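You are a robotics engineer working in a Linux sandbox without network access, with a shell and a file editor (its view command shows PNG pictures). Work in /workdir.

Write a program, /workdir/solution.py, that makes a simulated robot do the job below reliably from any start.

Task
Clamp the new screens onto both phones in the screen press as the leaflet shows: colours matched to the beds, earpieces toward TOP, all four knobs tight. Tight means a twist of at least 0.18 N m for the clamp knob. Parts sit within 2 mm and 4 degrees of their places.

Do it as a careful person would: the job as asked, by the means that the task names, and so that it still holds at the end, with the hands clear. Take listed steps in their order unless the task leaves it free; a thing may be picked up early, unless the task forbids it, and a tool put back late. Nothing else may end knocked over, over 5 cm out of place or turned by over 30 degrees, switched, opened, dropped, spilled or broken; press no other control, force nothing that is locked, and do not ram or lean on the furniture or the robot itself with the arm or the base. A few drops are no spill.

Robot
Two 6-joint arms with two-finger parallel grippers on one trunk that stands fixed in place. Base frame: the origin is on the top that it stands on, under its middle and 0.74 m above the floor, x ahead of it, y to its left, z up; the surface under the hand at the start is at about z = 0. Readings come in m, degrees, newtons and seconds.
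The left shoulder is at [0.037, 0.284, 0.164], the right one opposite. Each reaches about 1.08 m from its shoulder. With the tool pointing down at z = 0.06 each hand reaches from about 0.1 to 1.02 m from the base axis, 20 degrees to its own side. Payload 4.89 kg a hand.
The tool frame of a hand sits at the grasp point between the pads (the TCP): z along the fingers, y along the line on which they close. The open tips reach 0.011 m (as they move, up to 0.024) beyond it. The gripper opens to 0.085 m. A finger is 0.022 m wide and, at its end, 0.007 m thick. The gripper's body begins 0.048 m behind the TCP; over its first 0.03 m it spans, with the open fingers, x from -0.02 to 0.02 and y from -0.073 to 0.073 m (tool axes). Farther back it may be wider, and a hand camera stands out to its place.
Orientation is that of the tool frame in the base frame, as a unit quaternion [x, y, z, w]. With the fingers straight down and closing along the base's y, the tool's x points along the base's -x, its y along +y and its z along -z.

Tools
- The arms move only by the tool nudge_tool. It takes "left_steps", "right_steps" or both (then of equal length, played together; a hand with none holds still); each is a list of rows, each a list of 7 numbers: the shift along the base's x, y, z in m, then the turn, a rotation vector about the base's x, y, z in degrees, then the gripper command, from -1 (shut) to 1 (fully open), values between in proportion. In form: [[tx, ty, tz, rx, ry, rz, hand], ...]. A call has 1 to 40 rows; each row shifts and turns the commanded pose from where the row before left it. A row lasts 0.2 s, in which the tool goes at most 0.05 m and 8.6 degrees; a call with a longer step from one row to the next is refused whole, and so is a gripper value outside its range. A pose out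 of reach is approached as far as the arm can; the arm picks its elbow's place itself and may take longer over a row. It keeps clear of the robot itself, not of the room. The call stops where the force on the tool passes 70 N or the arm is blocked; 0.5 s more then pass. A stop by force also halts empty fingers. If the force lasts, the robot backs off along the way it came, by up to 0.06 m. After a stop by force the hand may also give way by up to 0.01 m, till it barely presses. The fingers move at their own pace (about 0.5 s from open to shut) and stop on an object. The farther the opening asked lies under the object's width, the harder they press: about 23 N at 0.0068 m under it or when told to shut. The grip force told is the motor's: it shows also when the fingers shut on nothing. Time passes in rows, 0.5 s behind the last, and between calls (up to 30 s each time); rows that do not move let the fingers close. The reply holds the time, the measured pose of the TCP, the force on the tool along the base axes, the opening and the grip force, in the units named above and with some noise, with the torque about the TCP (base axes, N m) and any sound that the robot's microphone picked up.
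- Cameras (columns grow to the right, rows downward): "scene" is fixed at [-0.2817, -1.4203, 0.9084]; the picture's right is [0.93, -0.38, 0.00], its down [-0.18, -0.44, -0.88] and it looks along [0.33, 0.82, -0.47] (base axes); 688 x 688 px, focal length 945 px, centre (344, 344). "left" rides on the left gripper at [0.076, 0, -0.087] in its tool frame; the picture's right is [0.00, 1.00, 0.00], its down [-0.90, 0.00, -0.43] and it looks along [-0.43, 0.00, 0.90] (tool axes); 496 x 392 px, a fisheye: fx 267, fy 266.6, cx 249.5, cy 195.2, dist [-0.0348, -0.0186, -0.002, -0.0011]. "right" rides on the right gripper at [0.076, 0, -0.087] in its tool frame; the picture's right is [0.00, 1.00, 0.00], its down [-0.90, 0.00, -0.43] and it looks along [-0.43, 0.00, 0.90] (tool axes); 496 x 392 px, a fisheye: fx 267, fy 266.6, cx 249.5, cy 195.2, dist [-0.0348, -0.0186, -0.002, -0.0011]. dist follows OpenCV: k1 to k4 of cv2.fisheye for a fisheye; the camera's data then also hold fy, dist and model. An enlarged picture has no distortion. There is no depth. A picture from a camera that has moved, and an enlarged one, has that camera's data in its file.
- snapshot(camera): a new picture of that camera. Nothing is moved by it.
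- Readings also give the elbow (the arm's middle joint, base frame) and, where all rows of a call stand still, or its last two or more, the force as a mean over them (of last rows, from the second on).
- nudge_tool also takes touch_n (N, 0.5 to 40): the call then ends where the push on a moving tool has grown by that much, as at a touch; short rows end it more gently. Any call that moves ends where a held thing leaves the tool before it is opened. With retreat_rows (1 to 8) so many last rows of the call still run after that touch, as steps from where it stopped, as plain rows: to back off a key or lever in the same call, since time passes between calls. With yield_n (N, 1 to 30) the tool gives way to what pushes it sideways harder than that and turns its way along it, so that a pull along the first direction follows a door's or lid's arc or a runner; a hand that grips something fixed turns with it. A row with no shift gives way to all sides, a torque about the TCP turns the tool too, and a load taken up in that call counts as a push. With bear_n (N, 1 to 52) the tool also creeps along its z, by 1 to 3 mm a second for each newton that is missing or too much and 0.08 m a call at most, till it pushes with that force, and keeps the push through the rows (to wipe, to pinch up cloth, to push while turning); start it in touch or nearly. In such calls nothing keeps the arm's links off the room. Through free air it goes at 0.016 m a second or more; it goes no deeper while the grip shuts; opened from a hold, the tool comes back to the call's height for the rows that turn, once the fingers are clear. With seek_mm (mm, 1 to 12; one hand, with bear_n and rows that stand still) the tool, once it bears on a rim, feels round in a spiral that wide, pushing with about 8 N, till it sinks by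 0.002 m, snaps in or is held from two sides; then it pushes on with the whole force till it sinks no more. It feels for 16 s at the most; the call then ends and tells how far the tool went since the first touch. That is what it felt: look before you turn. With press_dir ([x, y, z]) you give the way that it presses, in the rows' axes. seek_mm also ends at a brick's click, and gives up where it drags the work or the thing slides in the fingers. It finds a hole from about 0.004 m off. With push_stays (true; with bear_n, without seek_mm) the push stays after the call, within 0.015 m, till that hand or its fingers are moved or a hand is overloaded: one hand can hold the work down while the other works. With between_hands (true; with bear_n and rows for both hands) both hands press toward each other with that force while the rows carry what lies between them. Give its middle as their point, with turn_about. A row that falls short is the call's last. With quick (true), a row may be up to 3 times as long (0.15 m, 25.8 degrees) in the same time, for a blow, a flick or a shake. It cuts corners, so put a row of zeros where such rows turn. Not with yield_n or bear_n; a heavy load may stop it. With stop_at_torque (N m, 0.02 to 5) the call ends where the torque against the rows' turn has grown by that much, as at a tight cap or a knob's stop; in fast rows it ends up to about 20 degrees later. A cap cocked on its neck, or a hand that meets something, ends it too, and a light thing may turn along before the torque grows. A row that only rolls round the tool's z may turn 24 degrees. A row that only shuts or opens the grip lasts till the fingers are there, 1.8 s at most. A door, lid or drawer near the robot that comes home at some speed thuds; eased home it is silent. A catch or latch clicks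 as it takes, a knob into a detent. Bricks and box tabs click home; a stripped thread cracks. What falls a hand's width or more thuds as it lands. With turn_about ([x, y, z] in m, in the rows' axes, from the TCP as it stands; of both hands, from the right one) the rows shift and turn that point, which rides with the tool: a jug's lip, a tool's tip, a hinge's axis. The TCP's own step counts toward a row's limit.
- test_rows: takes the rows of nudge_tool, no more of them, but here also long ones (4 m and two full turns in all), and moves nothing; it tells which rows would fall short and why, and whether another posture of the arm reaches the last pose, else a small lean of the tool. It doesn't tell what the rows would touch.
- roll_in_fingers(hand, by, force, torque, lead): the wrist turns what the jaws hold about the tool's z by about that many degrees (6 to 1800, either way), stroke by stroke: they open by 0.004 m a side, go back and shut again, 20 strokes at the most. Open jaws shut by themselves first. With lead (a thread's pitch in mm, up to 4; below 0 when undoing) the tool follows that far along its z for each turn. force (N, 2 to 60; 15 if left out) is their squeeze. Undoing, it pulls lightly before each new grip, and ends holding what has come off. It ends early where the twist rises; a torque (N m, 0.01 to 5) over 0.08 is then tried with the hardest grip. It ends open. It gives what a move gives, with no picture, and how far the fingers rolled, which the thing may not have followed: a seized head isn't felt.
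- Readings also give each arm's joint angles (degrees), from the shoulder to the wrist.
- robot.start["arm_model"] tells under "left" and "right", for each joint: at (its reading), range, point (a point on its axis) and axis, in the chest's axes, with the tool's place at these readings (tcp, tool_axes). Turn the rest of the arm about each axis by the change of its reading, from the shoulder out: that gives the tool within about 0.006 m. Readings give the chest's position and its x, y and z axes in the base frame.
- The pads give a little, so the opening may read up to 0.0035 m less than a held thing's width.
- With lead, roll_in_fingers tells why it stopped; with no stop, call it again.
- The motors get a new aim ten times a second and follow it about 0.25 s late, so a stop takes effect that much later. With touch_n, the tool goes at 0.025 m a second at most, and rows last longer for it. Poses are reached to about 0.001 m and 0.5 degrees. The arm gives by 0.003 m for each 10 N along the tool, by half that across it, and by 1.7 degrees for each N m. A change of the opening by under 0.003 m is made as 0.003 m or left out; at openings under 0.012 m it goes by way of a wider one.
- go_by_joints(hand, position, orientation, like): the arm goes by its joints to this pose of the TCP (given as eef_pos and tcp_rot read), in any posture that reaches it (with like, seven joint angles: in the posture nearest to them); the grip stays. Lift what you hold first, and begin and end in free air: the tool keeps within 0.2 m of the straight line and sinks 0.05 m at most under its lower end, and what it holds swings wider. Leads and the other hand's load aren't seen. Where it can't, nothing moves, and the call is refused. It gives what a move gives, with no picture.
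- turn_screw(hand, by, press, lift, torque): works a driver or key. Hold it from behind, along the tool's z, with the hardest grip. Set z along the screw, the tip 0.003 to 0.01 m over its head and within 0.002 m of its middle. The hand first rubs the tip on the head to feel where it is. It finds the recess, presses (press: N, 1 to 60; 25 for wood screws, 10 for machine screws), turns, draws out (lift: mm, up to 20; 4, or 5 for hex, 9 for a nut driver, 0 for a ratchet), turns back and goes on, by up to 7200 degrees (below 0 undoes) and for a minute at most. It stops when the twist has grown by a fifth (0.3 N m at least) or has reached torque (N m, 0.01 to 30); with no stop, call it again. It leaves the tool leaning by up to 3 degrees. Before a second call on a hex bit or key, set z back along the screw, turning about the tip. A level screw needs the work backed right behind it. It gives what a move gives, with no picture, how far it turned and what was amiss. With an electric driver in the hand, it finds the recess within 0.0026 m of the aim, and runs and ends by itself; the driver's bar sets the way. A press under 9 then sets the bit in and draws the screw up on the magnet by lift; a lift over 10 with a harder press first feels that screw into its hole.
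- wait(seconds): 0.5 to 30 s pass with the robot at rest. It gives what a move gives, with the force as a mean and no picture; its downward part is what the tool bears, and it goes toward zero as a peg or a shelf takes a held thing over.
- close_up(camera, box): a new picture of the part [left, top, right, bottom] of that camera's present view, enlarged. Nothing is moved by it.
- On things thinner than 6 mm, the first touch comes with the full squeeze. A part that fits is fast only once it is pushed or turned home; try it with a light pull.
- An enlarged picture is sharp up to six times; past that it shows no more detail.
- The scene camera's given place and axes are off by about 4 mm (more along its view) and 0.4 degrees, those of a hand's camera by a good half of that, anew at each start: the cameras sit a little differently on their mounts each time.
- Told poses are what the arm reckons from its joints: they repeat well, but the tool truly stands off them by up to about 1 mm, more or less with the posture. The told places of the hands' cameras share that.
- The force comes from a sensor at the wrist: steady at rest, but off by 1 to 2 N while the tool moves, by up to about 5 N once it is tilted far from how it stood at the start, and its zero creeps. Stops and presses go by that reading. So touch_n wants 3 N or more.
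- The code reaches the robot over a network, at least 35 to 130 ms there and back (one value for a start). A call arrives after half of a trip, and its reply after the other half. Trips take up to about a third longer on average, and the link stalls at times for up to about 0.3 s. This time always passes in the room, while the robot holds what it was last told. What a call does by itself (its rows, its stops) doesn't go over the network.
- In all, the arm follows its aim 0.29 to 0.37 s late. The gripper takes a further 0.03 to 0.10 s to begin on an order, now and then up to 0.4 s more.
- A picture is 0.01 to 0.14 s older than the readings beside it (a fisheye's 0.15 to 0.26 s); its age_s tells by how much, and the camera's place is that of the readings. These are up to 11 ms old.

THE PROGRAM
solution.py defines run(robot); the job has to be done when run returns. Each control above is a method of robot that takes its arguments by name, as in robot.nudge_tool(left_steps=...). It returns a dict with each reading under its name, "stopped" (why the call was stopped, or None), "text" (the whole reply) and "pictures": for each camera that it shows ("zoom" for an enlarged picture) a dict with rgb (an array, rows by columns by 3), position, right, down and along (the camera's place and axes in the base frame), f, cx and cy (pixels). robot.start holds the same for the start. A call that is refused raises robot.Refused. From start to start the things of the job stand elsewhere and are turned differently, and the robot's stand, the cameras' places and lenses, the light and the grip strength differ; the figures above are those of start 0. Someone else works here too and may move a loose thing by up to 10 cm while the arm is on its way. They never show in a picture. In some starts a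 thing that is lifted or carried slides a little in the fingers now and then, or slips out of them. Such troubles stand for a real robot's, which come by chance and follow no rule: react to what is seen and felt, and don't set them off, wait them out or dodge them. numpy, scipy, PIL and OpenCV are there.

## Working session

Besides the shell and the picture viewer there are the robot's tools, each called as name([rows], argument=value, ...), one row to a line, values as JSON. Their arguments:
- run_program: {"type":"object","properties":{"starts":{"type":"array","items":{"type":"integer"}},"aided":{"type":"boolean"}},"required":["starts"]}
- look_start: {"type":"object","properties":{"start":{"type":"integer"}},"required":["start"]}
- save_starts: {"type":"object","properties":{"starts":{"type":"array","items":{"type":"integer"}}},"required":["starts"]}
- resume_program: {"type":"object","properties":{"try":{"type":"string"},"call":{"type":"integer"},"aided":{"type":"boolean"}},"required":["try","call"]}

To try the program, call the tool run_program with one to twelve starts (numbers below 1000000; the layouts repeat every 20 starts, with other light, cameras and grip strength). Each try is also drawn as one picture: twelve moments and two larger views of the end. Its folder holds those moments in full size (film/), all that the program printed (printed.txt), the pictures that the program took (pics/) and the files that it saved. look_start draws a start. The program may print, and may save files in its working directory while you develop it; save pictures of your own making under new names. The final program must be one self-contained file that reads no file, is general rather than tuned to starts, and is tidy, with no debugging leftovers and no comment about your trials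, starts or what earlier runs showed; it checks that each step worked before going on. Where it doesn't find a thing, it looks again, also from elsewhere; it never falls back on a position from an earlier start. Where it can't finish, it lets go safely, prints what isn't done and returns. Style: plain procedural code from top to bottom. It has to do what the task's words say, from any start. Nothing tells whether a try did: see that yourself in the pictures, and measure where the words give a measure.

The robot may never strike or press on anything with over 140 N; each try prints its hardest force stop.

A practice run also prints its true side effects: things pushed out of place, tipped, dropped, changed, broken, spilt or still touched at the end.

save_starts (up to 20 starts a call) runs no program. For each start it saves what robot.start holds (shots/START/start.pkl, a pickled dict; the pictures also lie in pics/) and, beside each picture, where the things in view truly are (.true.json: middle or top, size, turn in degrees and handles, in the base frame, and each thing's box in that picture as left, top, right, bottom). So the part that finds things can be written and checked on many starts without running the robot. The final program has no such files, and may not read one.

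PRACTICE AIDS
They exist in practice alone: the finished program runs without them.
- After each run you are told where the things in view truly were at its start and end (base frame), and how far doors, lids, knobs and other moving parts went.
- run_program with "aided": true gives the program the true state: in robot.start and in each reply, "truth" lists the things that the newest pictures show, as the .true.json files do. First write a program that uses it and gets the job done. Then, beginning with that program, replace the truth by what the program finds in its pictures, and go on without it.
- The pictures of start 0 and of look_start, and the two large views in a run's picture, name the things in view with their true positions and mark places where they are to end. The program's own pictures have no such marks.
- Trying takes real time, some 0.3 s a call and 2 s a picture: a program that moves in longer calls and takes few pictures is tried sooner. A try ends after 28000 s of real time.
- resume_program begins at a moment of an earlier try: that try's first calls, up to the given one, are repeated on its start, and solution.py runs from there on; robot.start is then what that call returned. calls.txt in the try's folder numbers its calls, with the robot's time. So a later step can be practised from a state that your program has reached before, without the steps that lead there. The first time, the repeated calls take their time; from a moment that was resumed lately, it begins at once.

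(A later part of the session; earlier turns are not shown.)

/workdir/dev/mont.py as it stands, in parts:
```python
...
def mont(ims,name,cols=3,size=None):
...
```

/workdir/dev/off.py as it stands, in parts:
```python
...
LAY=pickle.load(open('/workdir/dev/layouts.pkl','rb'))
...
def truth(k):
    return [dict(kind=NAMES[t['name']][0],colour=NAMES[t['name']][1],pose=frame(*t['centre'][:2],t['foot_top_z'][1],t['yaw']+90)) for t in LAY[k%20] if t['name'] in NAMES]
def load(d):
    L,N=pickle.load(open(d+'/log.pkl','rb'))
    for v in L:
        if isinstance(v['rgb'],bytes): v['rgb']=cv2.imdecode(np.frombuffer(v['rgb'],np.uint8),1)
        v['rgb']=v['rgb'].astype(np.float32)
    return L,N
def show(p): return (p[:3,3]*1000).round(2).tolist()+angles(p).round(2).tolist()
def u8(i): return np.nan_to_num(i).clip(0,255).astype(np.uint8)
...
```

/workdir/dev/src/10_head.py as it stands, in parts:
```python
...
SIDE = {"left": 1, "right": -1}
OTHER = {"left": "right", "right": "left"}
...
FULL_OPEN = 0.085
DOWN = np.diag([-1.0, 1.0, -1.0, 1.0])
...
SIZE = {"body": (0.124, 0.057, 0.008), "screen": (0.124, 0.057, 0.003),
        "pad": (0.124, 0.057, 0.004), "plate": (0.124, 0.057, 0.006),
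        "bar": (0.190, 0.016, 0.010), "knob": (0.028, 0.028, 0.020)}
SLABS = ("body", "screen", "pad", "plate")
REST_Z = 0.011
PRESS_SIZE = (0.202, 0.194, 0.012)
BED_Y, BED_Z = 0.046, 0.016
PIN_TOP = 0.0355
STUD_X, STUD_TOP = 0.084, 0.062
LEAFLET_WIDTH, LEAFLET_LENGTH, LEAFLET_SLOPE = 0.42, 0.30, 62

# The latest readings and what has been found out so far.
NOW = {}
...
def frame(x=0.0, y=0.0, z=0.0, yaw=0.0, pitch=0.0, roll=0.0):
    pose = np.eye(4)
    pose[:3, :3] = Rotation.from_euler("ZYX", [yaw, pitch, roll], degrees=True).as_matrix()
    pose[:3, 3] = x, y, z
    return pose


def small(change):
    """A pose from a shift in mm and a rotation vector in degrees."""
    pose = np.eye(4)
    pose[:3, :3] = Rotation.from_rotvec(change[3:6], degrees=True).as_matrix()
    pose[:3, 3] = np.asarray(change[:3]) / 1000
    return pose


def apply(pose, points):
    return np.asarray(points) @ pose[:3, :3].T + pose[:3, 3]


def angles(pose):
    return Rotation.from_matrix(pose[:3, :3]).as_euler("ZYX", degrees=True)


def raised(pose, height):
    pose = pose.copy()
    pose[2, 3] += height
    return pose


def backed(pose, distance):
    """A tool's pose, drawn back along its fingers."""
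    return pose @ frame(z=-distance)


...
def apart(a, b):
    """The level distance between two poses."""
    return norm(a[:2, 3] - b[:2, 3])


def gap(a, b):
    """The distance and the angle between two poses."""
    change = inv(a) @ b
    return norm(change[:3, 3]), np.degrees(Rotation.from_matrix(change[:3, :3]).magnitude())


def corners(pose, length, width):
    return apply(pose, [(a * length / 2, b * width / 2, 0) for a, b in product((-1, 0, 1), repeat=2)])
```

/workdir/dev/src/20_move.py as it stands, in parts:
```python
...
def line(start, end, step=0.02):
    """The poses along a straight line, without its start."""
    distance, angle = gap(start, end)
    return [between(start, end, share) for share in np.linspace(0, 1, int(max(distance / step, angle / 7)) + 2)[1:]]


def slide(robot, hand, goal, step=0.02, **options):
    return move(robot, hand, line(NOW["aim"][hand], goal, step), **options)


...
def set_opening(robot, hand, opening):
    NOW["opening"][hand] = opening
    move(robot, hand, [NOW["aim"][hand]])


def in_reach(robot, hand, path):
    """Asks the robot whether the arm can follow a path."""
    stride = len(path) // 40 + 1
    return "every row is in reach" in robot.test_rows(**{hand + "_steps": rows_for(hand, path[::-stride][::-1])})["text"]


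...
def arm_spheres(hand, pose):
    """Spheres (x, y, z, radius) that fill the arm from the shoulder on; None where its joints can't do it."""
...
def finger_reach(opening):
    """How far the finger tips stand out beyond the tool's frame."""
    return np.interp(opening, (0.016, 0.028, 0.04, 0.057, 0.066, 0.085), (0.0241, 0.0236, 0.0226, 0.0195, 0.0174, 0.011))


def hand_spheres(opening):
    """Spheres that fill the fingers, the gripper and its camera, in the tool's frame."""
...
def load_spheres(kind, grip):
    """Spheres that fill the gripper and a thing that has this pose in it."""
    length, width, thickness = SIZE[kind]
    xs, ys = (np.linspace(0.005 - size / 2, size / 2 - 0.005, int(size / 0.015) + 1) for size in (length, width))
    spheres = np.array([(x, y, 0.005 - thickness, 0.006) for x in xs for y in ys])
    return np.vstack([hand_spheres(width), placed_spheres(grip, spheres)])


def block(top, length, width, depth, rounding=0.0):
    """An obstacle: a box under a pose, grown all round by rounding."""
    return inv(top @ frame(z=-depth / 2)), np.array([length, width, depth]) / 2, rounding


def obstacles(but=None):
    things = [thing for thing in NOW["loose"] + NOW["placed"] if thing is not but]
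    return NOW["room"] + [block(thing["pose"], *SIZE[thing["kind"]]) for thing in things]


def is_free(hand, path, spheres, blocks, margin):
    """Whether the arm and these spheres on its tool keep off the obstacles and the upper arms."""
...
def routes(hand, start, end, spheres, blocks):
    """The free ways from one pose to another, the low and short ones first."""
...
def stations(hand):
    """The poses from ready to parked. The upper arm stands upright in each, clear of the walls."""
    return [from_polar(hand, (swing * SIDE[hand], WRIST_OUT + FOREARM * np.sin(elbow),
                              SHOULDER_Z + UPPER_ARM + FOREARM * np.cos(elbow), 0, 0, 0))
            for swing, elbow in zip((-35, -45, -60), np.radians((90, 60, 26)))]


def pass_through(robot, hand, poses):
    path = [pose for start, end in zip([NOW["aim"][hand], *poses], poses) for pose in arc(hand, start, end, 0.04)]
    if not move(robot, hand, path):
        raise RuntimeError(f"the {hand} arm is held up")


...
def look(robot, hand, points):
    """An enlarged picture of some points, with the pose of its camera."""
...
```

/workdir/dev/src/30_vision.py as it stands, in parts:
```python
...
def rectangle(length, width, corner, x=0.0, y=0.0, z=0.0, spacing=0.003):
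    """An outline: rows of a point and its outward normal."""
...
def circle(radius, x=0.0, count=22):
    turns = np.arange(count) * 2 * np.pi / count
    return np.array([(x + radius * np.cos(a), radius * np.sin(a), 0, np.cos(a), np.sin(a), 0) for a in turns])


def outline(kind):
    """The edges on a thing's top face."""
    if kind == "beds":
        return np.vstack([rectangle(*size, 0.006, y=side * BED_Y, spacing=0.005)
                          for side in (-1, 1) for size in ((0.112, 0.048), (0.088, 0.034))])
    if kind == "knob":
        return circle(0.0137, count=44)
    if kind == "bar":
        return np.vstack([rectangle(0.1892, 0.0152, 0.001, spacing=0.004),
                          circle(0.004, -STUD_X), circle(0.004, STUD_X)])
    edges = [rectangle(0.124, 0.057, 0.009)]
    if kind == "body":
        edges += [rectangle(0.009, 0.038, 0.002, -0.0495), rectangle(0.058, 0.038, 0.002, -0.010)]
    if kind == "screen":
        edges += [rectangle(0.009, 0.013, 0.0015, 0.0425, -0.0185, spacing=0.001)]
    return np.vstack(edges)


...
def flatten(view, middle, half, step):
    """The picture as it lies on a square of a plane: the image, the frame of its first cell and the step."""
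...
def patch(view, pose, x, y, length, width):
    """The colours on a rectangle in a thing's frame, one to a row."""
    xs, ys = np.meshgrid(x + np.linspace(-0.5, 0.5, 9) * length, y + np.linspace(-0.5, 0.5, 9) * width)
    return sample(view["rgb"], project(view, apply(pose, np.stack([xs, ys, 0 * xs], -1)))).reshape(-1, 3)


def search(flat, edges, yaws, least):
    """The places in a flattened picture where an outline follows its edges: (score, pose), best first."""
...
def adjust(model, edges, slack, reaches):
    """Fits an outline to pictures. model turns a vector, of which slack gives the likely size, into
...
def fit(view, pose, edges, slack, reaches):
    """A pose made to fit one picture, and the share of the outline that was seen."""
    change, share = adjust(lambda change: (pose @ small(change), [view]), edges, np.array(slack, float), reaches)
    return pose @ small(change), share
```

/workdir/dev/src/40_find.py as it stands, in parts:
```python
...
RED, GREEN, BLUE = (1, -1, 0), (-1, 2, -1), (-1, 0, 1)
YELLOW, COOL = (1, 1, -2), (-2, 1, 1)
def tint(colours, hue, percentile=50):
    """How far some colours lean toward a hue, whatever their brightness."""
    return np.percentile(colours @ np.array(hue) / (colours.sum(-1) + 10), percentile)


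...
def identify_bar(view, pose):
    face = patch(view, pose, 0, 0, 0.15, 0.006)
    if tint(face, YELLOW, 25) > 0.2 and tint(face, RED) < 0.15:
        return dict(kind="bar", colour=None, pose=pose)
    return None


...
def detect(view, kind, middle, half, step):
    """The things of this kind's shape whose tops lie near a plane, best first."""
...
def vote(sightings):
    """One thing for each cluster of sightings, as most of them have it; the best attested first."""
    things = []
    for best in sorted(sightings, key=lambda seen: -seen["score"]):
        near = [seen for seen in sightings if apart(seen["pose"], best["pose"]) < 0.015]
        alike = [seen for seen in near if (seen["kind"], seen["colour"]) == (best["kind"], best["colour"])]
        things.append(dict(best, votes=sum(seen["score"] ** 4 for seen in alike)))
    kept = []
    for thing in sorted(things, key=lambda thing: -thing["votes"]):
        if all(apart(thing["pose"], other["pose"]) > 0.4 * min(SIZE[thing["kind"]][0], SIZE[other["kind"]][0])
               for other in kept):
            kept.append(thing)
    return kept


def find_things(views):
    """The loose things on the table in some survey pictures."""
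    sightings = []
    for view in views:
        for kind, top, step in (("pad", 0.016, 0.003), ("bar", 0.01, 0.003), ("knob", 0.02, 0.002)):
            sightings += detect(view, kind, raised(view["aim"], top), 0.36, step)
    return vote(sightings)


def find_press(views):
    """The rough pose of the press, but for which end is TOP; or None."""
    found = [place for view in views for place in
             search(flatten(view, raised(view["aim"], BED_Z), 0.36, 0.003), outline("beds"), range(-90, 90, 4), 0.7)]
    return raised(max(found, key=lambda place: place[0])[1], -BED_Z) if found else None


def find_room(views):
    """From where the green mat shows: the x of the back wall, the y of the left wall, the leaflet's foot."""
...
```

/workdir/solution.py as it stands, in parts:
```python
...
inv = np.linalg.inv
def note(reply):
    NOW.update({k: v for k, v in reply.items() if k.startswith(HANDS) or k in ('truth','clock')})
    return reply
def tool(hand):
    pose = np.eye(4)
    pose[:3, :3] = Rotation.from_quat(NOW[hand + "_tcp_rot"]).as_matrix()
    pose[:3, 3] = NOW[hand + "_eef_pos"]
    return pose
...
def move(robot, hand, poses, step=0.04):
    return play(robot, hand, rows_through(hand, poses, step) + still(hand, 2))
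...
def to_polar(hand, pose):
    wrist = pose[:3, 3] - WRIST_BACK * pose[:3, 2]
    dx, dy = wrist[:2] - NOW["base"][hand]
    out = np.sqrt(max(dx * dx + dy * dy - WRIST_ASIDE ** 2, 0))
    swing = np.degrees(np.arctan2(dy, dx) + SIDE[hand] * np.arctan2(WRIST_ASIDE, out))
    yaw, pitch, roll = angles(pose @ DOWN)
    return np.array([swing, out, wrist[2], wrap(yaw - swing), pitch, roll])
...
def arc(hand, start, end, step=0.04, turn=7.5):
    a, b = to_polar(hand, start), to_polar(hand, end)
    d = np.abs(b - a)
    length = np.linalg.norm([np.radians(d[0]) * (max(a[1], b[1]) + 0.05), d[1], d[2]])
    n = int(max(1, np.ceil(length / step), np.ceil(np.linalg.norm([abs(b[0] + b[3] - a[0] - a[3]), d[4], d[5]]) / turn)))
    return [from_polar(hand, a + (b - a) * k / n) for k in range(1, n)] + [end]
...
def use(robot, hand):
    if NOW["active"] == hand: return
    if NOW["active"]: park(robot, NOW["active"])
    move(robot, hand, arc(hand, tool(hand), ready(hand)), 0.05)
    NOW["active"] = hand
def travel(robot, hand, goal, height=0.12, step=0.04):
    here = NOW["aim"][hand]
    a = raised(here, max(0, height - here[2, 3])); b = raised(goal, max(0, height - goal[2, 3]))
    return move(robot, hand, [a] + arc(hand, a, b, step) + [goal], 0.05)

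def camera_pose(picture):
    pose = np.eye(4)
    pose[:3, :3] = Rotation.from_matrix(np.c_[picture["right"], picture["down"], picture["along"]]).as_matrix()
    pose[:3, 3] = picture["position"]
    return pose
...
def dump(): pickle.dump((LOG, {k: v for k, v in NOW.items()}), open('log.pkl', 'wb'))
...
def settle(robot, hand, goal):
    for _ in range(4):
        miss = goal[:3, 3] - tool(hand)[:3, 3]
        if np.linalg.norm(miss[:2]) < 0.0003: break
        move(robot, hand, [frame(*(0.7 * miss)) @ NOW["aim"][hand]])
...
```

View /workdir/pics/b.png

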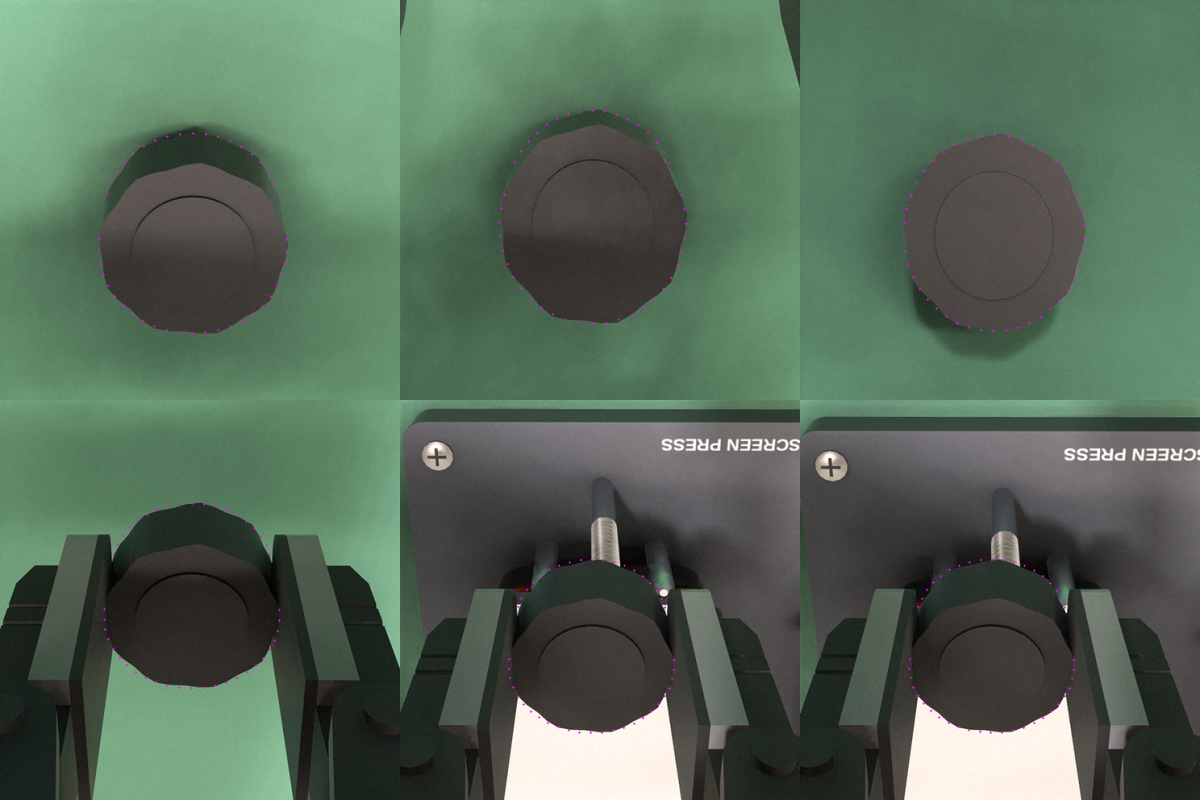

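```bash
cd /workdir; python3 - <<'E'
p='dev/src/30_vision.py'; s=open(p).read()
s=s.replace('''def outline(kind):
    """The edges on a thing's top face."""''','''def outline(kind, eye=(0, 0, 1)):
    """The edges on a thing's top face. Of a knob, the eye sees the lower edge of the near side instead."""''')
s=s.replace('''        return circle(0.0137, count=44)
''','''        edges = circle(0.0137, count=44)
        toward = np.array(eye[:2]) - edges[:, :2]
        near = (toward * edges[:, 3:5]).sum(1) > 0
        edges[near, :2] += toward[near] * KNOB_RIM / (eye[2] + KNOB_RIM)
        return edges
''')
s=s.replace('''        edges += [rectangle(0.009, 0.038, 0.002, -0.0495), rectangle(0.058, 0.038, 0.002, -0.010)]
''','''        edges += [rectangle(0.009, 0.038, 0.002, -0.0495), rectangle(0.058, 0.038, 0.002, -0.010),
                  rectangle(0.1167, 0.0498, 0.008, spacing=0.006), rectangle(0.1183, 0.0512, 0.008, spacing=0.006)]
''')
s+='''

def measure(view, kind, planes, yaws, slack):
    """The pose of a thing that lies near the middle of one of some planes; or None."""
    edges = outline(kind, (inv(planes[0]) @ view["pose"])[:3, 3])
    places = []
    for plane in planes:
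        found = search(flatten(view, plane, SIZE[kind][0] / 2 + 0.03, 0.0015), edges, yaws, 0.25)
        places += [(score, pose) for score, pose in found if gap(pose, plane)[0] < 0.025][:1]
    fits = [fit(view, pose, edges, slack, (0.003, 0.0015, 0.001))
            for _, pose in sorted(places, key=lambda place: -place[0])[:4]]
    pose, share = max(fits, key=lambda fitted: fitted[1], default=(None, 0))
    return pose if share > 0.6 else None

'''
open(p,'w').write(s)
p='dev/src/10_head.py'; s=open(p).read()
s=s.replace("REST_Z = 0.011\n","KNOB_RIM = 0.0125\nREST_Z = 0.011\n")
s=s.replace("PIN_TOP = 0.0355\n","PINS, PIN_TOP = ((0.0654, 0.015), (0.044, 0.032)), 0.0355\n")
open(p,'w').write(s)
p='dev/src/40_find.py'; s=open(p).read()
s=s.replace('''        if all(apart(thing["pose"], other["pose"]) > 0.4 * min(SIZE[thing["kind"]][0], SIZE[other["kind"]][0])
               for other in kept):''','''        if all(apart(thing["pose"], other["pose"]) > 0.027 for other in kept):''')
s=s.replace('''        for kind, top, step in (("pad", 0.016, 0.003), ("bar", 0.01, 0.003), ("knob", 0.02, 0.002)):
            sightings += detect(view, kind, raised(view["aim"], top), 0.36, step)
''','''        for kind, top, step in (("pad", 0.016, 0.003), ("bar", 0.01, 0.003), ("knob", 0.02, 0.002)):
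            sightings += detect(view, kind, raised(view["aim"], top), 0.36, step)
''')
s=s.replace('''    if tint(face, YELLOW, 25) > 0.2 and tint(face, RED) < 0.15:
''','''    sides = [tint(patch(view, pose, 0, y, 0.15, 0.004), YELLOW) for y in (-0.02, 0.02)]
    if tint(face, YELLOW, 25) > max(0.2, max(sides) + 0.1) and tint(face, RED) < 0.15:
''')
s+='''

def read_beds(view, press):
    """The pose of the press with x toward the beds' TOP mark, and the side on which the white bed lies."""
    def unevenness(end):
        return sum(patch(view, press, end * 0.0505, side * BED_Y, 0.005, 0.016).mean(1).std() for side in (-1, 1))

    if unevenness(-1) > unevenness(1):
        press = press @ frame(yaw=180)
    return press, max((-1, 1), key=lambda side: np.median(patch(view, press, 0, side * BED_Y, 0.08, 0.028)))

'''
open(p,'w').write(s)
E
cat > dev/src/50_survey.py <<'E'

# ---------------------------------------------------------------- looking round

def begin(robot):
    """Notes what the robot tells of itself and parks both arms."""
    note(robot.start)
    lens = robot.start["pictures"]
    NOW.update(lens=lens, mount={hand: inv(tool(hand)) @ camera_pose(lens[hand]) for hand in HANDS},
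               base={hand: np.array(robot.start["arm_model"][hand]["point"][0][:2]) for hand in HANDS},
               aim={hand: tool(hand) for hand in HANDS}, opening=dict.fromkeys(HANDS, FULL_OPEN),
               correction=dict.fromkeys(HANDS, np.eye(4)), beds={}, working=None, surveys=0,
               loose=[], placed=[], room=[block(frame(0.6, 0, 0.3), 1, 2, 0.3)])
    NOW["parked"] = {hand: arm_spheres(hand, stations(hand)[-1]) for hand in HANDS}
    for hand in HANDS:
        pass_through(robot, hand, [raised(tool(hand), 0.06), *stations(hand)])


def survey(robot):
    """Pictures of the whole table. Each survey looks from other places than the one before."""
    views, variant = [], (0, 1, -1)[NOW["surveys"] % 3]
    NOW["surveys"] += 1
    for hand in sorted(HANDS, key=lambda hand: hand != NOW["working"]):
        use(robot, hand)
        for y, twists in ((0.05, (-135, -45, 45, 135)), (0.31, (135, 45, -45, -135))):
            spot = frame(0.35 + 0.02 * variant, SIDE[hand] * y + 0.04, 0.42)
            for twist in twists:
                above = spot @ frame(yaw=to_polar(hand, spot @ DOWN)[0] + twist + 20 * variant)
                if travel(robot, hand, above @ DOWN):
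                    aim = above @ frame(0.095, 0, -0.42)
                    views.append(dict(look(robot, hand, corners(aim, 0.5, 0.5)), aim=frame(*aim[:3, 3])))
    return views


def list_loose(views):
    """Notes the things that are still to be put in place."""
    def is_loose(thing):
        x, y = (inv(NOW["leaflet"]) @ thing["pose"])[:2, 3]
        return not (x > 0 and abs(y) < LEAFLET_WIDTH / 2 or any(
            other["kind"] == thing["kind"] and apart(other["pose"], thing["pose"]) < 0.03 for other in NOW["placed"]))

    NOW["loose"] = list(filter(is_loose, find_things(views)))


def fixtures(beds, back, left, leaflet):
    """The fixed obstacles: table, walls, leaflet, the robot's feet and the press with its pins and studs."""
    press = raised(beds, -BED_Z)
    blocks = [block(frame(), 3, 3, 0.1), block(frame(back + 0.1, 0, 2), 0.2, 3, 2), block(frame(0, left + 0.1, 2), 3, 0.2, 2),
              block(leaflet @ frame(pitch=-LEAFLET_SLOPE) @ frame(LEAFLET_LENGTH / 2), LEAFLET_LENGTH, LEAFLET_WIDTH, 0.2, 0.008),
              block(frame(z=0.06), 0, 0, 0.06, 0.055), block(raised(press, PRESS_SIZE[2]), *PRESS_SIZE)]
    blocks += [block(frame(*NOW["base"][hand], top), 0, 0, top, radius)
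               for hand in HANDS for top, radius in ((0.17, 0.06), (0.0, 0.076))]
    posts = [(x, y, PIN_TOP) for x, y in PINS] + [(STUD_X, 0, STUD_TOP)]
    spots = {(a * x, b * y + side * BED_Y, top) for x, y, top in posts for a, b, side in product((-1, 1), repeat=3)}
    return blocks + [block(press @ frame(x, y, top - 0.003), 0, 0, top, 0.003) for x, y, top in spots]


def calibrate(robot, hand, rough):
    """Looks at the empty beds from many sides. That tells where they are for this arm, and how its camera sits."""
    use(robot, hand)
    swing = to_polar(hand, rough @ DOWN)[0]
    middle = frame(*rough[:3, 3], swing)
    spots = [frame(z=0.24), frame(z=0.12, yaw=-150), frame(z=0.12, yaw=-75), frame(z=0.12, yaw=75), frame(z=0.12, yaw=150),
             frame(0, 0.06, 0.14), frame(0, -0.06, 0.14), frame(0.06, 0, 0.14), frame(0.05, 0, 0.13, pitch=25)]
    views = [look(robot, hand, corners(rough, 0.135, 0.16)) for spot in spots if travel(robot, hand, middle @ spot @ DOWN)]

    def model(values):
        return (rough @ small([*values[6:9], 0, 0, values[9]]),
                [dict(view, pose=view["pose"] @ small(values[:6])) for view in views])

    slack = np.array([2, 2, 2, 0.3, 0.3, 0.3, 20, 20, 1, 10])
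    values, share = adjust(model, outline("beds"), slack, (0.006, 0.003, 0.0015, 0.001))
    if len(views) < 5 or share < 0.8:
        return False
    beds, views = model(values)
    NOW["correction"][hand] = small(values[:6])
    NOW["beds"][hand], NOW["white_side"] = read_beds(views[0], beds)
    return True


def get_bearings(robot):
    """Finds the press, the room and the parts."""
    views = []
    for _ in range(3):
        views += survey(robot)
        beds, (back, left, NOW["leaflet"]) = find_beds(views), find_room(views)
        if beds is None or NOW["leaflet"] is None:
            continue
        NOW["room"] = fixtures(beds, back, left, NOW["leaflet"])
        list_loose(views)
        if all(hand in NOW["beds"] or calibrate(robot, hand, beds) for hand in (NOW["working"], OTHER[NOW["working"]])):
            NOW["room"] = fixtures(NOW["beds"][NOW["working"]], back, left, NOW["leaflet"])
            return
    raise RuntimeError("the press and its leaflet were not found")

E
cat > dev/src/60_job.py <<'E'

# ---------------------------------------------------------------- choosing a hold

def holds(thing):
    """The ways to hold a thing, each with a cost: the tool's pose in the thing's frame. The tool
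    may lean about the line on which the fingers close, to reach what lies close to an arm's foot."""
    kind = thing["kind"]
    depth = min(GRIP_DEPTH[kind], thing["pose"][2, 3] - 0.001)
    turns, offsets = (range(0, 360, 30), (0,)) if kind == "knob" else ((0, 180), (0, 0.012, -0.012, 0.024, -0.024))
    for turn, lean, offset in product(turns, (0, 15, -15, 30, -30, 45), offsets):
        tip = frame(offset - 0.008 * np.sign(lean), 0, 0.011 * abs(np.sin(np.radians(lean))) - depth, pitch=lean)
        cost = abs(lean) / 10 + (lean < 0) + abs(offset) / 0.008
        yield cost, frame(yaw=turn) @ tip @ frame(z=finger_reach(SIZE[kind][1])) @ DOWN


def alike(kind, pose):
    """The poses in which a thing lies just as it does in this one."""
    turns = {"body": (0,), "screen": (0,), "knob": range(0, 360, 30)}.get(kind, (0, 180))
    return [pose @ frame(yaw=turn) for turn in turns]


def hovering(kind, place):
    """A thing's pose above its place, clear of the studs if that is on the press."""
    bottom = place[2, 3] - SIZE[kind][2]
    return raised(place, STUD_TOP + 0.012 - bottom if bottom > BED_Z - 0.003 else 0.03)


def plan_carry(hand, thing, hold, place):
    """A free path that takes a thing to a place with this hold; or None."""
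    kind = thing["kind"]
    fingers, blocks = hand_spheres(SIZE[kind][1] + PLAY), obstacles(but=thing)
    gripped, seated, above = thing["pose"] @ hold, place @ hold, hovering(kind, place) @ hold
    fetch = line(backed(gripped, LOOK_BACK + 0.02), gripped)
    lower = line(above, seated)
    if not (is_free(hand, fetch, fingers, blocks, 0) and is_free(hand, lower, fingers, blocks, 0)):
        return None
    lifted = backed(gripped, LIFT)
    carry = next(routes(hand, lifted, above, load_spheres(kind, inv(hold)), blocks), None)
    return carry and fetch + [lifted] + carry + lower


def choose_hold(robot, thing, places):
    """The easiest hand, hold and place that the robot can do, with that hand ready; or None.
    places gives the poses that would do, for each hand."""
    options = []
    for hand, (cost, hold) in product(HANDS, holds(thing)):
        gripped = thing["pose"] @ hold
        if is_free(hand, [gripped], hand_spheres(SIZE[thing["kind"]][1] + PLAY), obstacles(but=thing), 0):
            out, _, twist = to_polar(hand, gripped)[1:4]
            cost += 0.5 * (hand != NOW["working"]) + (out > 0.8) + abs(twist) / 300
            options += [(cost + gap(thing["pose"], place)[1] / 300, hand, hold, place) for place in places[hand]]
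    for _, hand, hold, place in sorted(options, key=lambda option: option[0]):
        path = plan_carry(hand, thing, hold, place)
        if path:
            use(robot, hand)
            if in_reach(robot, hand, arc(hand, NOW["aim"][hand], path[0], 0.05) + path):
                return hand, hold, place
    return None


# ---------------------------------------------------------------- picking up and putting down

def holding(hand, kind):
    return NOW["opening"][hand] == 0 and abs(NOW[hand + "_grip_width"] - SIZE[kind][1]) < 0.004


def let_go(robot, hand, kind):
    """Opens the fingers and draws them up."""
    set_opening(robot, hand, SIZE[kind][1] + PLAY)
    slide(robot, hand, raised(NOW["aim"][hand], 0.03), 0.01)


def sight(robot, hand, kind, expected):
    """Where a thing lies that should be about here, as the hand's camera sees it; or None."""
    length, width, thickness = SIZE[kind]
    view = look(robot, hand, corners(expected, length + 0.03, width + 0.03))
    if kind == "knob":
        return measure(view, kind, [expected], [0], (5, 5, 1, 0.1, 0.1, 0.1))
    planes = [expected] + [raised(expected, bottom + thickness - expected[2, 3]) for bottom in (0, REST_Z, 0.024, PIN_TOP)]
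    return measure(view, kind, planes, range(-12, 13, 2), (5, 5, 3, 3, 3, 5))


def measure_grip(robot, hand, kind, grip):
    """The pose of a held thing in the tool's frame, where it may have slid and tipped since it had this one."""
    length, width, _ = SIZE[kind]
    pose = tool(hand) @ grip
    view = look(robot, hand, corners(pose, length + 0.03, width + 0.02))
    if kind == "knob":
        pose = measure(view, kind, [pose], [0], (5, 5, 2, 0.1, 0.1, 0.1))
    else:
        planes = [pose @ frame(z=-sunk, pitch=tip) for sunk in (0, 0.003) for tip in (0, *range(-30, 31, 4))]
        pose = measure(view, kind, planes, [0], (5, 1, 3, 1.5, 4, 1.5))
    return None if pose is None else inv(tool(hand)) @ pose


def pick(robot, hand, thing, hold):
    """Grips a thing from where the hand looks at it, and lifts it. Gives its pose in the tool's frame, or None."""
    kind, gripped = thing["kind"], thing["pose"] @ hold
    if settle(robot, hand, backed(gripped, 0.025)):
        slide(robot, hand, backed(NOW["aim"][hand], -0.025), 0.004, touch_n=5)
    if gap(tool(hand), gripped)[0] < 0.0025:
        set_opening(robot, hand, 0)
    grip = inv(tool(hand)) @ thing["pose"]
    if not holding(hand, kind):
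        set_opening(robot, hand, SIZE[kind][1] + PLAY)
    slide(robot, hand, backed(gripped, LIFT), 0.008)
    return grip if holding(hand, kind) else None


def lower(robot, hand, kind, seated):
    """Lowers a held thing till it touches. Tells whether the tool got down to where the thing is seated."""
    if not settle(robot, hand, raised(seated, 0.025)):
        return False
    slide(robot, hand, raised(NOW["aim"][hand], -0.028), 0.002, touch_n=4)
    if kind == "knob" and holding(hand, kind):
        move(robot, hand, [NOW["aim"][hand]] * 6, bear_n=8, seek_mm=4, press_dir=[0, 0, -1])
    return tool(hand)[2, 3] - seated[2, 3] < (0.004 if kind in ("bar", "knob") else 0.0025)


def put(robot, hand, kind, grip, place):
    """Carries a held thing to a place and lets go of it once it is seated there. Tells whether it did."""
    for x, y in ((0, 0), (0, 0), (1, 0), (-1, 0), (0, 1), (0, -1)):
        for _ in range(4):
            arrived = travel(robot, hand, hovering(kind, place) @ inv(grip), load_spheres(kind, grip))
            before, grip = grip, measure_grip(robot, hand, kind, grip) if holding(hand, kind) else None
            if grip is None:
                return False
            if arrived and gap(before, grip)[0] < 0.003 and gap(before, grip)[1] < 4:
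                break
        else:
            return False
        seated = place @ small([x, y, 0, 0, 0, 0]) @ inv(grip)
        if lower(robot, hand, kind, seated) and holding(hand, kind):
            let_go(robot, hand, kind)
            return True
        slide(robot, hand, hovering(kind, place) @ inv(grip), 0.008)
    return False


def lies_at(kind, pose, place):
    """Whether a thing lies in its place, well within what is allowed."""
    return any(apart(pose, turned) < 0.0015 and abs(pose[2, 3] - turned[2, 3]) < 0.0025 and gap(pose, turned)[1] < 2.5
               for turned in alike(kind, place))


def shift(robot, thing, goal):
    """One attempt to take a loose thing to its goal, a pose in the frame of the beds. Tells whether it lies there."""
    kind = thing["kind"]
    choice = choose_hold(robot, thing, {hand: alike(kind, NOW["beds"][hand] @ goal) for hand in HANDS})
    if choice is None:
        NOW["loose"].remove(thing)
        return False
    hand, hold, place = choice
    set_opening(robot, hand, SIZE[kind][1] + PLAY)
    if not travel(robot, hand, backed(thing["pose"] @ hold, LOOK_BACK)):
        return False
    NOW["loose"] = [other for other in NOW["loose"] if other is not thing]
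    pose = sight(robot, hand, kind, thing["pose"])
    if pose is None:
        return False
    grip = pick(robot, hand, dict(thing, pose=pose), hold)
    if grip is None:
        return False
    if not put(robot, hand, kind, grip, place):
        if holding(hand, kind):
            raise RuntimeError("stuck")
        return False
    if kind != "knob":
        travel(robot, hand, backed(place @ hold, LOOK_BACK))
        pose = sight(robot, hand, kind, place)
        if pose is None or not lies_at(kind, pose, place):
            return False
    NOW["placed"].append(dict(thing, pose=place))
    return True


def bring(robot, kind, colour, goal, wanted):
    """Takes a part to its goal. wanted tells how many such parts are still loose."""
    for _ in range(8):
        things = [thing for thing in NOW["loose"] if (thing["kind"], thing["colour"]) == (kind, colour)][:wanted]
        if not things:
            list_loose(survey(robot))
        elif shift(robot, min(things, key=lambda thing: apart(thing["pose"], NOW["beds"]["left"] @ goal)), goal):
            return
    raise RuntimeError(f"a {kind} could not be put in its place")


# ---------------------------------------------------------------- the job

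def goals():
    """The parts in the leaflet's order, each with its pose in the frame of the beds."""
    top = 0.0
    for kind, (_, _, thickness) in SIZE.items():
        top += thickness
        for side in (1, -1):
            colour = ("white" if side == NOW["white_side"] else "black") if kind in ("body", "screen") else None
            if kind == "knob":
                yield from ((kind, None, frame(x, side * BED_Y, top + THREAD)) for x in (-STUD_X, STUD_X))
            else:
                yield kind, colour, frame(0, side * BED_Y, top)


def screw(robot, knob, torque):
    """Turns a knob down till its twist rises to the torque. Tells how far it turned."""
    hand = NOW["working"]
    yaw = to_polar(hand, knob["pose"] @ DOWN)[0] + 45
    gripped = frame(*knob["pose"][:3, 3], yaw) @ frame(z=finger_reach(0.028) - KNOB_RIM) @ DOWN
    set_opening(robot, hand, 0.04)
    travel(robot, hand, raised(gripped, 0.04))
    settle(robot, hand, raised(gripped, 0.02))
    slide(robot, hand, raised(NOW["aim"][hand], -0.02), 0.004, touch_n=5)
    z = tool(hand)[2, 3]
    for _ in range(3):
        reply = note(robot.roll_in_fingers(hand=hand, by=1800, force=15, torque=torque, lead=1.0))
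        print(reply["text"][reply["text"].index("chest axes"):], reply["stopped"], tool(hand)[2, 3] - z, NOW[hand + "_grip_width"])
        if reply["fingers rolled"] < 1700:
            break
    knob["pose"] = raised(knob["pose"], tool(hand)[2, 3] - z)
    NOW["aim"][hand] = tool(hand)
    let_go(robot, hand, "knob")


def run(robot):
    begin(robot)
    try:
        get_bearings(robot)
        steps = list(goals())
        while steps:
            kind, colour, goal = steps[0]
            bring(robot, kind, colour, goal, sum(step[:2] == (kind, colour) for step in steps))
            steps.pop(0)
        for torque in (0.05, 0.25, 0.25):
            for knob in NOW["placed"][-4:]:
                screw(robot, knob, torque)
        use(robot, None)
    except RuntimeError as reason:
        print("Not done:", reason)
E
python3 - <<'E'
p='/workdir/dev/src/10_head.py'; s=open(p).read()
s=s.replace('''# The latest readings''','''THREAD = 0.0055

# Handling: how far below a thing's top the finger tips grip it, how much wider than it they open,
# from how far back the hand looks at it and how far the hand lifts it.
GRIP_DEPTH = {"body": 0.0095, "screen": 0.0045, "pad": 0.0055, "plate": 0.0075, "bar": 0.008, "knob": 0.015}
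PLAY, LOOK_BACK, LIFT = 0.012, 0.07, 0.035

# The latest readings''')
s=s.replace('LEAFLET_SLOPE = 0.42, 0.30, 62\n\n','LEAFLET_SLOPE = 0.42, 0.30, 62\n')
open(p,'w').write(s)
p='/workdir/dev/src/40_find.py'; s=open(p).read()
s=s.replace('''def find_press(views):
    """The rough pose of the press, but for which end is TOP; or None."""''','''def find_beds(views):
    """The rough pose of the press's beds, but for which end is TOP; or None."""''')
s=s.replace('''    return raised(max(found, key=lambda place: place[0])[1], -BED_Z) if found else None''','''    return max(found, key=lambda place: place[0])[1] if found else None''')
s=s.replace('''def read_beds(view, press):
    """The pose of the press with x toward the beds' TOP mark,''','''def read_beds(view, beds):
    """The pose of the beds with x toward their TOP mark,''')
i=s.index('def read_beds'); s=s[:i]+s[i:].replace('press','beds')
open(p,'w').write(s)
E
cat > dev/dbg.py <<'E'


# ---- development hooks
import pickle as _pickle, time as _time, traceback as _tb
_LOG = []; _F = open('dbg.txt', 'w'); _T0 = _time.process_time()
def _show(p):
    if p is None: return None
    return '[' + ' '.join(f'{v:.1f}' for v in [*(p[:3, 3] * 1000), *angles(p)]) + ']'
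def _say(*a):
    print(f"{NOW.get('_clock', 0):6.1f} #{NOW.get('_calls', 0)}", *a, file=_F, flush=True)
def _wrap(name, after):
    f = globals()[name]
    def g(*a, **k):
        r = f(*a, **k); after(r, *a, **k); return r
    globals()[name] = g
class _Robot:
    def __init__(s, r): s.r = r; s.start = r.start; s.Refused = r.Refused
    def __getattr__(s, n):
        def g(**k):
            r = getattr(s.r, n)(**k)
            NOW['_calls'] = NOW.get('_calls', 0) + 1
            if 'clock' in r: NOW['_clock'] = r['clock']
            if 'truth' in r: NOW['_truth'] = r['truth']
            if n == 'test_rows':
                NOW['_tests'] = NOW.get('_tests', 0) + 1
                if 'every row is in reach' not in r['text']: _say('   test:', r['text'][:170].replace('\n', ' | '))
            elif n in ('nudge_tool', 'roll_in_fingers', 'wait'):
                extra = r['text'].split('chest axes')[-1].split('\n', 1)[1:]
                o = {a: b for a, b in k.items() if 'steps' not in a}
                if (extra and extra[0].strip()) or o:
                    h = 'left' if 'left_steps' in k or k.get('hand') == 'left' else 'right'
                    _say('   ', n, o, r[h + '_eef_pos'], r[h + '_grip_width'], r[h + '_ft_force'], (extra or [''])[0].replace('\n', ' | ').replace("the force on the tool changed by as much as was asked; the commanded pose now lies on the row's line, as far along as the tool got", 'touch')[:300])
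            return r
        return g
def _looked(v, robot, hand, points):
    _LOG.append(dict(v, rgb=cv2.imencode('.jpg', v['rgb'].astype(np.uint8), [1, 95])[1].tobytes(), hand=hand, tool=tool(hand), points=points, tag=_tb.extract_stack()[-3].name, truth=NOW.get('_truth')))
_wrap('look', _looked)
_wrap('fit', lambda r, *a: NOW.setdefault('_shares', []).append(round(float(r[1]), 2)))
_wrap('sight', lambda r, robot, hand, kind, expected, *a: _say(f' sight v{len(_LOG)-1}', kind, _show(r), 'rel', _show(None if r is None else inv(expected) @ r), NOW.pop('_shares', None)))
_wrap('measure_grip', lambda r, robot, hand, kind, grip: _say(f' grip v{len(_LOG)-1}', 'rel', _show(None if r is None else inv(grip) @ r), NOW.pop('_shares', None)))
_wrap('choose_hold', lambda r, robot, thing, *a: _say('CHOOSE', thing['kind'], thing['colour'], _show(thing['pose']), r and (r[0], _show(r[1] @ DOWN), _show(r[2])), 'cpu', round(_time.process_time() - _T0)))
_wrap('travel', lambda r, robot, hand, goal, *a: r or _say(' travel failed', hand, _show(goal @ DOWN), 'at', _show(tool(hand) @ DOWN)))
_wrap('settle', lambda r, robot, hand, goal: r or _say(' settle failed', _show(inv(goal) @ tool(hand))))
_wrap('pick', lambda r, robot, hand, *a: _say(' pick', r is not None, NOW[hand + '_grip_width']))
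_wrap('lower', lambda r, robot, hand, kind, seated: _say(' lower', r, ((tool(hand) - seated)[:3, 3] * 1000).round(1), round(gap(tool(hand), seated)[1], 2)))
_wrap('put', lambda r, *a: r or _say(' put failed'))
_wrap('shift', lambda r, *a: _say('DONE' if r else 'FAILED'))
_wrap('list_loose', lambda r, *a: _say(f'LOOSE v{len(_LOG)-1}', ' '.join(f"{t['kind']}({t['pose'][0,3]:.3f},{t['pose'][1,3]:.3f},v{t['votes']:.1f})" for t in NOW['loose'])))
_wrap('find_room', lambda r, *a: _say('ROOM', round(r[0], 3), round(r[1], 3), _show(r[2])))
_wrap('calibrate', lambda r, robot, hand, rough: _say(f'CALIB v{len(_LOG)-1}', hand, r, _show(NOW['beds'].get(hand)), _show(NOW['correction'][hand]), NOW.get('white_side')))
_run = run
def run(robot):
    try:
        _run(_Robot(robot))
    finally:
        _say('END tests', NOW.get('_tests'), 'cpu', round(_time.process_time() - _T0))
        _pickle.dump((_LOG, {k: v for k, v in NOW.items()}), open('log.pkl', 'wb'))
E
cat > dev/build.sh <<'E'
#!/bin/bash
cd /workdir
cat dev/src/*.py > solution.py
for f in "$@"; do cat dev/$f.py >> solution.py; done
python3 -m py_compile solution.py && wc -l solution.py
E
chmod +x dev/build.sh; dev/build.sh dbg; python3 -m pyflakes solution.py 2>&1 | head
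```

```text
1019 solution.py
python3.13: No module named pyflakes
```

```bash
cd /workdir; cat > dev/rooms.py <<'E'
from off import *
R={}
for k in range(20,40):
    L,N=load(f'runs/01{3 if k<30 else 4}_start{k}')
    for v in L: v['aim']=frame(*(v['tool']@DOWN@frame(0.095))[:2,3])
    b=find_beds(L); back,left,lf=find_room(L)
    if lf is None:
        lt=[t for t in LAY[k%20] if 'leaflet' in t['name']]
        lf=frame(*lt[0]['centre'][:2],0,lt[0]['yaw']+90)@frame(-0.0965) if lt else b@frame(0.17,0,-0.016)
    R[k%20]=(b,back,left,lf); print(k%20,np.round(show(b)[:4]),round(back,3),round(left,3),np.round(show(lf)[:4]))
pickle.dump(R,open('dev/rooms.pkl','wb'))
E
python3 dev/rooms.py
cat > dev/t8.py <<'E'
from off import *
R=pickle.load(open('dev/rooms.pkl','rb'))
def use(robot,hand): NOW['working']=hand; NOW['aim'][hand]=stations(hand)[0]
def in_reach(*a): return True
for k in map(int,sys.argv[1:]):
    b,back,left,lf=R[k]
    NOW.update(base={'left':np.array([.06,.42]),'right':np.array([.06,-.42])},aim={},working='left',placed=[],white_side=1,beds={h:b for h in HANDS})
    NOW['parked']={h:arm_spheres(h,stations(h)[-1]) for h in HANDS}
    NOW['room']=fixtures(b,back,left,lf); NOW['loose']=truth(k); s='';t0=time.time()
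    for kind,colour,goal in goals():
        th=min([t for t in NOW['loose'] if (t['kind'],t['colour'])==(kind,colour)],key=lambda t:apart(t['pose'],b@goal))
        c=choose_hold(None,th,{h:alike(kind,b@goal) for h in HANDS})
        if c is None: s+=f" {kind}:NONE{th['pose'][:2,3]}"
        else:
            a=angles(c[1]@DOWN); s+=' '+c[0][0]+('' if abs(a[1])<1 else f"({kind} {a[1]:.0f})")
        NOW['loose']=[t for t in NOW['loose'] if t is not th]; NOW['placed'].append(dict(th,pose=b@goal))
    print(k,s,round(time.time()-t0,1),flush=True)
E
(python3 dev/t8.py 0 1 2 3 4 5 6 7 8 9 > /tmp/a.txt 2>&1 &  python3 dev/t8.py 10 11 12 13 14 15 16 17 18 19 > /tmp/b.txt 2>&1; wait); cat /tmp/a.txt /tmp/b.txt
```

```text
0 [369. 137.  16.  -2.] 0.754 0.746 [546.  90.   0.  -1.]
1 [371. 140.  16.   2.] 0.75 0.75 [546. 182.   0.   2.]
2 [370.  37.  16.   2.] 0.754 0.646 [510.  30.   0.  -2.]
3 [272. -20.  16.   2.] 0.65 0.594 [454.   6.   0.  -1.]
4 [319.  83.  16.   2.] 0.698 0.702 [498. 110.   0.   2.]
5 [322.  88.  16.   2.] 0.702 0.698 [502.  98.   0.   1.]
6 [370. 136.  16.   2.] 0.754 0.75 [562. 218.   0.   0.]
7 [368.  31.  16.   2.] 0.754 0.65 [550.  54.   0.   0.]
8 [368. 137.  16.   2.] 0.754 0.758 [554. 146.   0.  -1.]
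9 [321. -18.  16.   2.] 0.698 0.594 [474.   6.   0.  -1.]
10 [368. 131.  16.   2.] 0.742 0.742 [530. 170.   0.   2.]
11 [371. 137.  16.   2.] 0.746 0.742 [546. 242.   0.   2.]
12 [218.  37.  16.   2.] 0.598 0.642 [398.  38.   0.  -2.]
13 [369. 132.  16.   2.] 0.75 0.738 [550. 138.   0.   1.]
14 [366. 135.  16.  -2.] 0.746 0.742 [538. 198.   0.   0.]
15 [368. 137.  16.   2.] 0.746 0.746 [538. 174.   0.   0.]
16 [369. 130.  16.  -2.] 0.75 0.746 [550.  66.   0.  -2.]
17 [369. 135.  16.   2.] 0.746 0.738 [562. 130.   0.  -1.]
18 [316.  81.  16.   2.] 0.698 0.69 [498. 126.   0.  -3.]
19 [363. -64.  16.   2.] 0.742 0.546 [546. -82.   0.   1.]
Traceback (most recent call last):
  File "/workdir/dev/t8.py", line 12, in <module>
    c=choose_hold(None,th,{h:alike(kind,b@goal) for h in HANDS})
  File "/workdir/dev/src/60_job.py", line 55, in choose_hold
    use(robot, hand)
    ~~~^^^^^^^^^^^^^
  File "/workdir/dev/src/20_move.py", line 210, in use
    if not travel(robot, working, stations(working)[0]):
           ~~~~~~^^^^^^^^^^^^^^^^^^^^^^^^^^^^^^^^^^^^^^
  File "/workdir/dev/src/20_move.py", line 184, in travel
    spheres = hand_spheres(NOW["opening"][hand]) if spheres is None else spheres
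                           ~~~^^^^^^^^^^^
KeyError: 'opening'
Traceback (most recent call last):
  File "/workdir/dev/t8.py", line 12, in <module>
    c=choose_hold(None,th,{h:alike(kind,b@goal) for h in HANDS})
  File "/workdir/dev/src/60_job.py", line 56, in choose_hold
    if in_reach(robot, hand, arc(hand, NOW["aim"][hand], path[0], 0.05) + path):
                                       ~~~~~~~~~~^^^^^^
KeyError: 'left'
```

```bash
cd /workdir; sed -i 's/^def in_reach.*/import off; off.use=use; off.in_reach=lambda *a: True/' dev/t8.py
(python3 dev/t8.py 0 1 2 3 4 5 6 7 8 9 > /tmp/a.txt 2>&1 &  python3 dev/t8.py 10 11 12 13 14 15 16 17 18 19 > /tmp/b.txt 2>&1; wait); cat /tmp/a.txt /tmp/b.txt
```

```text
0  r r r r r r l l bar:NONE[0.396 0.247] r l l l l 3.7
1  r r r r r r l l l(bar 15) r l l l r 3.5
2  l l r r r r r r l r r r r l 3.5
3  r r r l l l l l l r l r l l 3.7
4  l l r r r r l l l l r l r r 3.4
5  l l r r r r l l l r l(knob 15) l r l 4.2
6  l l l(screen 15) l l l l l l(bar 30) l l l l r 3.7
Traceback (most recent call last):
  File "/workdir/dev/t8.py", line 11, in <module>
    th=min([t for t in NOW['loose'] if (t['kind'],t['colour'])==(kind,colour)],key=lambda t:apart(t['pose'],b@goal))
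ValueError: min() iterable argument is empty
10  l l l(screen 15) l l l l l l(bar 15) r l l l r 4.0
11  r r r r r r l l l r l l l r 3.1
12  r r r l l l l l l l l l l(knob 30) l 2.9
13  l l l l l l l l l r r l l l 3.1
14  r r r r r r l l l l l l r l 2.9
15  r r r r l l l l l l l l l r 2.9
16  l l l l l l l l l l l l l r 3.2
17  r r r r r r l l l l l r r l 3.5
18  r r r r r r l l l l l l l r 3.7
19  l l l l l l l r l r r r r l(knob 15) 7.3
```

```bash
cd /workdir; cat > dev/t9.py <<'E'
from off import *
R=pickle.load(open('dev/rooms.pkl','rb'))
L,N=load('runs/013_start20')
ims=[]
P=frame(0.39,0.24,0.01)
L.sort(key=lambda v:apart(v['pose'],P))
for v in L[:2]:
    ims.append(u8(flatten(v,P,0.16,0.0006)[0]))
mont(ims,'b',2)
print([t for t in LAY[0] if 'bar' in t['name'] or 'rest' in t['name']])
# gaps of loose bars/knobs to the press and slabs
for k in range(20):
    b=R[k][0]; T=truth(k); s=''
    for t in T:
        if t['kind'] in('bar','knob'):
            pts=corners(t['pose'],*SIZE[t['kind']][:2])
            q=apply(inv(b),pts)[:,:2]; d=norm(np.maximum(abs(q)-[.101,.097],0),axis=1).min()
            e=min(norm(np.maximum(abs(apply(inv(o['pose']),pts)[:,:2])-np.array(SIZE[o['kind']][:2])/2,0),axis=1).min() for o in T if o is not t)
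            if min(d,e)<0.045: s+=f" {t['kind']} press {d*1000:.0f} other {e*1000:.0f};"
    print(k,s)
E
python3 dev/t9.py
```

```text
[{'name': 'clamp bar', 'centre': [0.396, 0.247, 0.005], 'size': [0.016, 0.19, 0.01], 'yaw': 91.0, 'tilt': 0, 'foot_top_z': [0.0, 0.01], 'box': [428, -8, 501, 106]}, {'name': 'clamp bar', 'centre': [0.385, -0.395, 0.005], 'size': [0.016, 0.19, 0.01], 'yaw': -95.0, 'tilt': 0, 'foot_top_z': [0.0, 0.01], 'box': [110, -46, 170, 58]}, {'name': 'ribbed screen rest', 'centre': [0.293, 0.371, 0.006], 'size': [0.176, 0.296, 0.011], 'yaw': -94.0, 'tilt': 0, 'foot_top_z': [0.0, 0.011], 'box': [418, -37, 515, 100]}]
0  bar press 1 other 35;
1 
2 
3  bar press 251 other 41; knob press 287 other 34;
4 
5 
6 
7  knob press 257 other 41;
8 
9 
10  bar press 325 other 43; knob press 294 other 43;
11  bar press 269 other 41; bar press 345 other 33; knob press 292 other 38; knob press 280 other 35; knob press 371 other 33;
12  knob press 194 other 33;
13 
14  bar press 288 other 27; knob press 384 other 27; knob press 5 other 37;
15  bar press 308 other 28; knob press 309 other 28;
16 
17  bar press 272 other 23; knob press 241 other 23;
18 
19 
```

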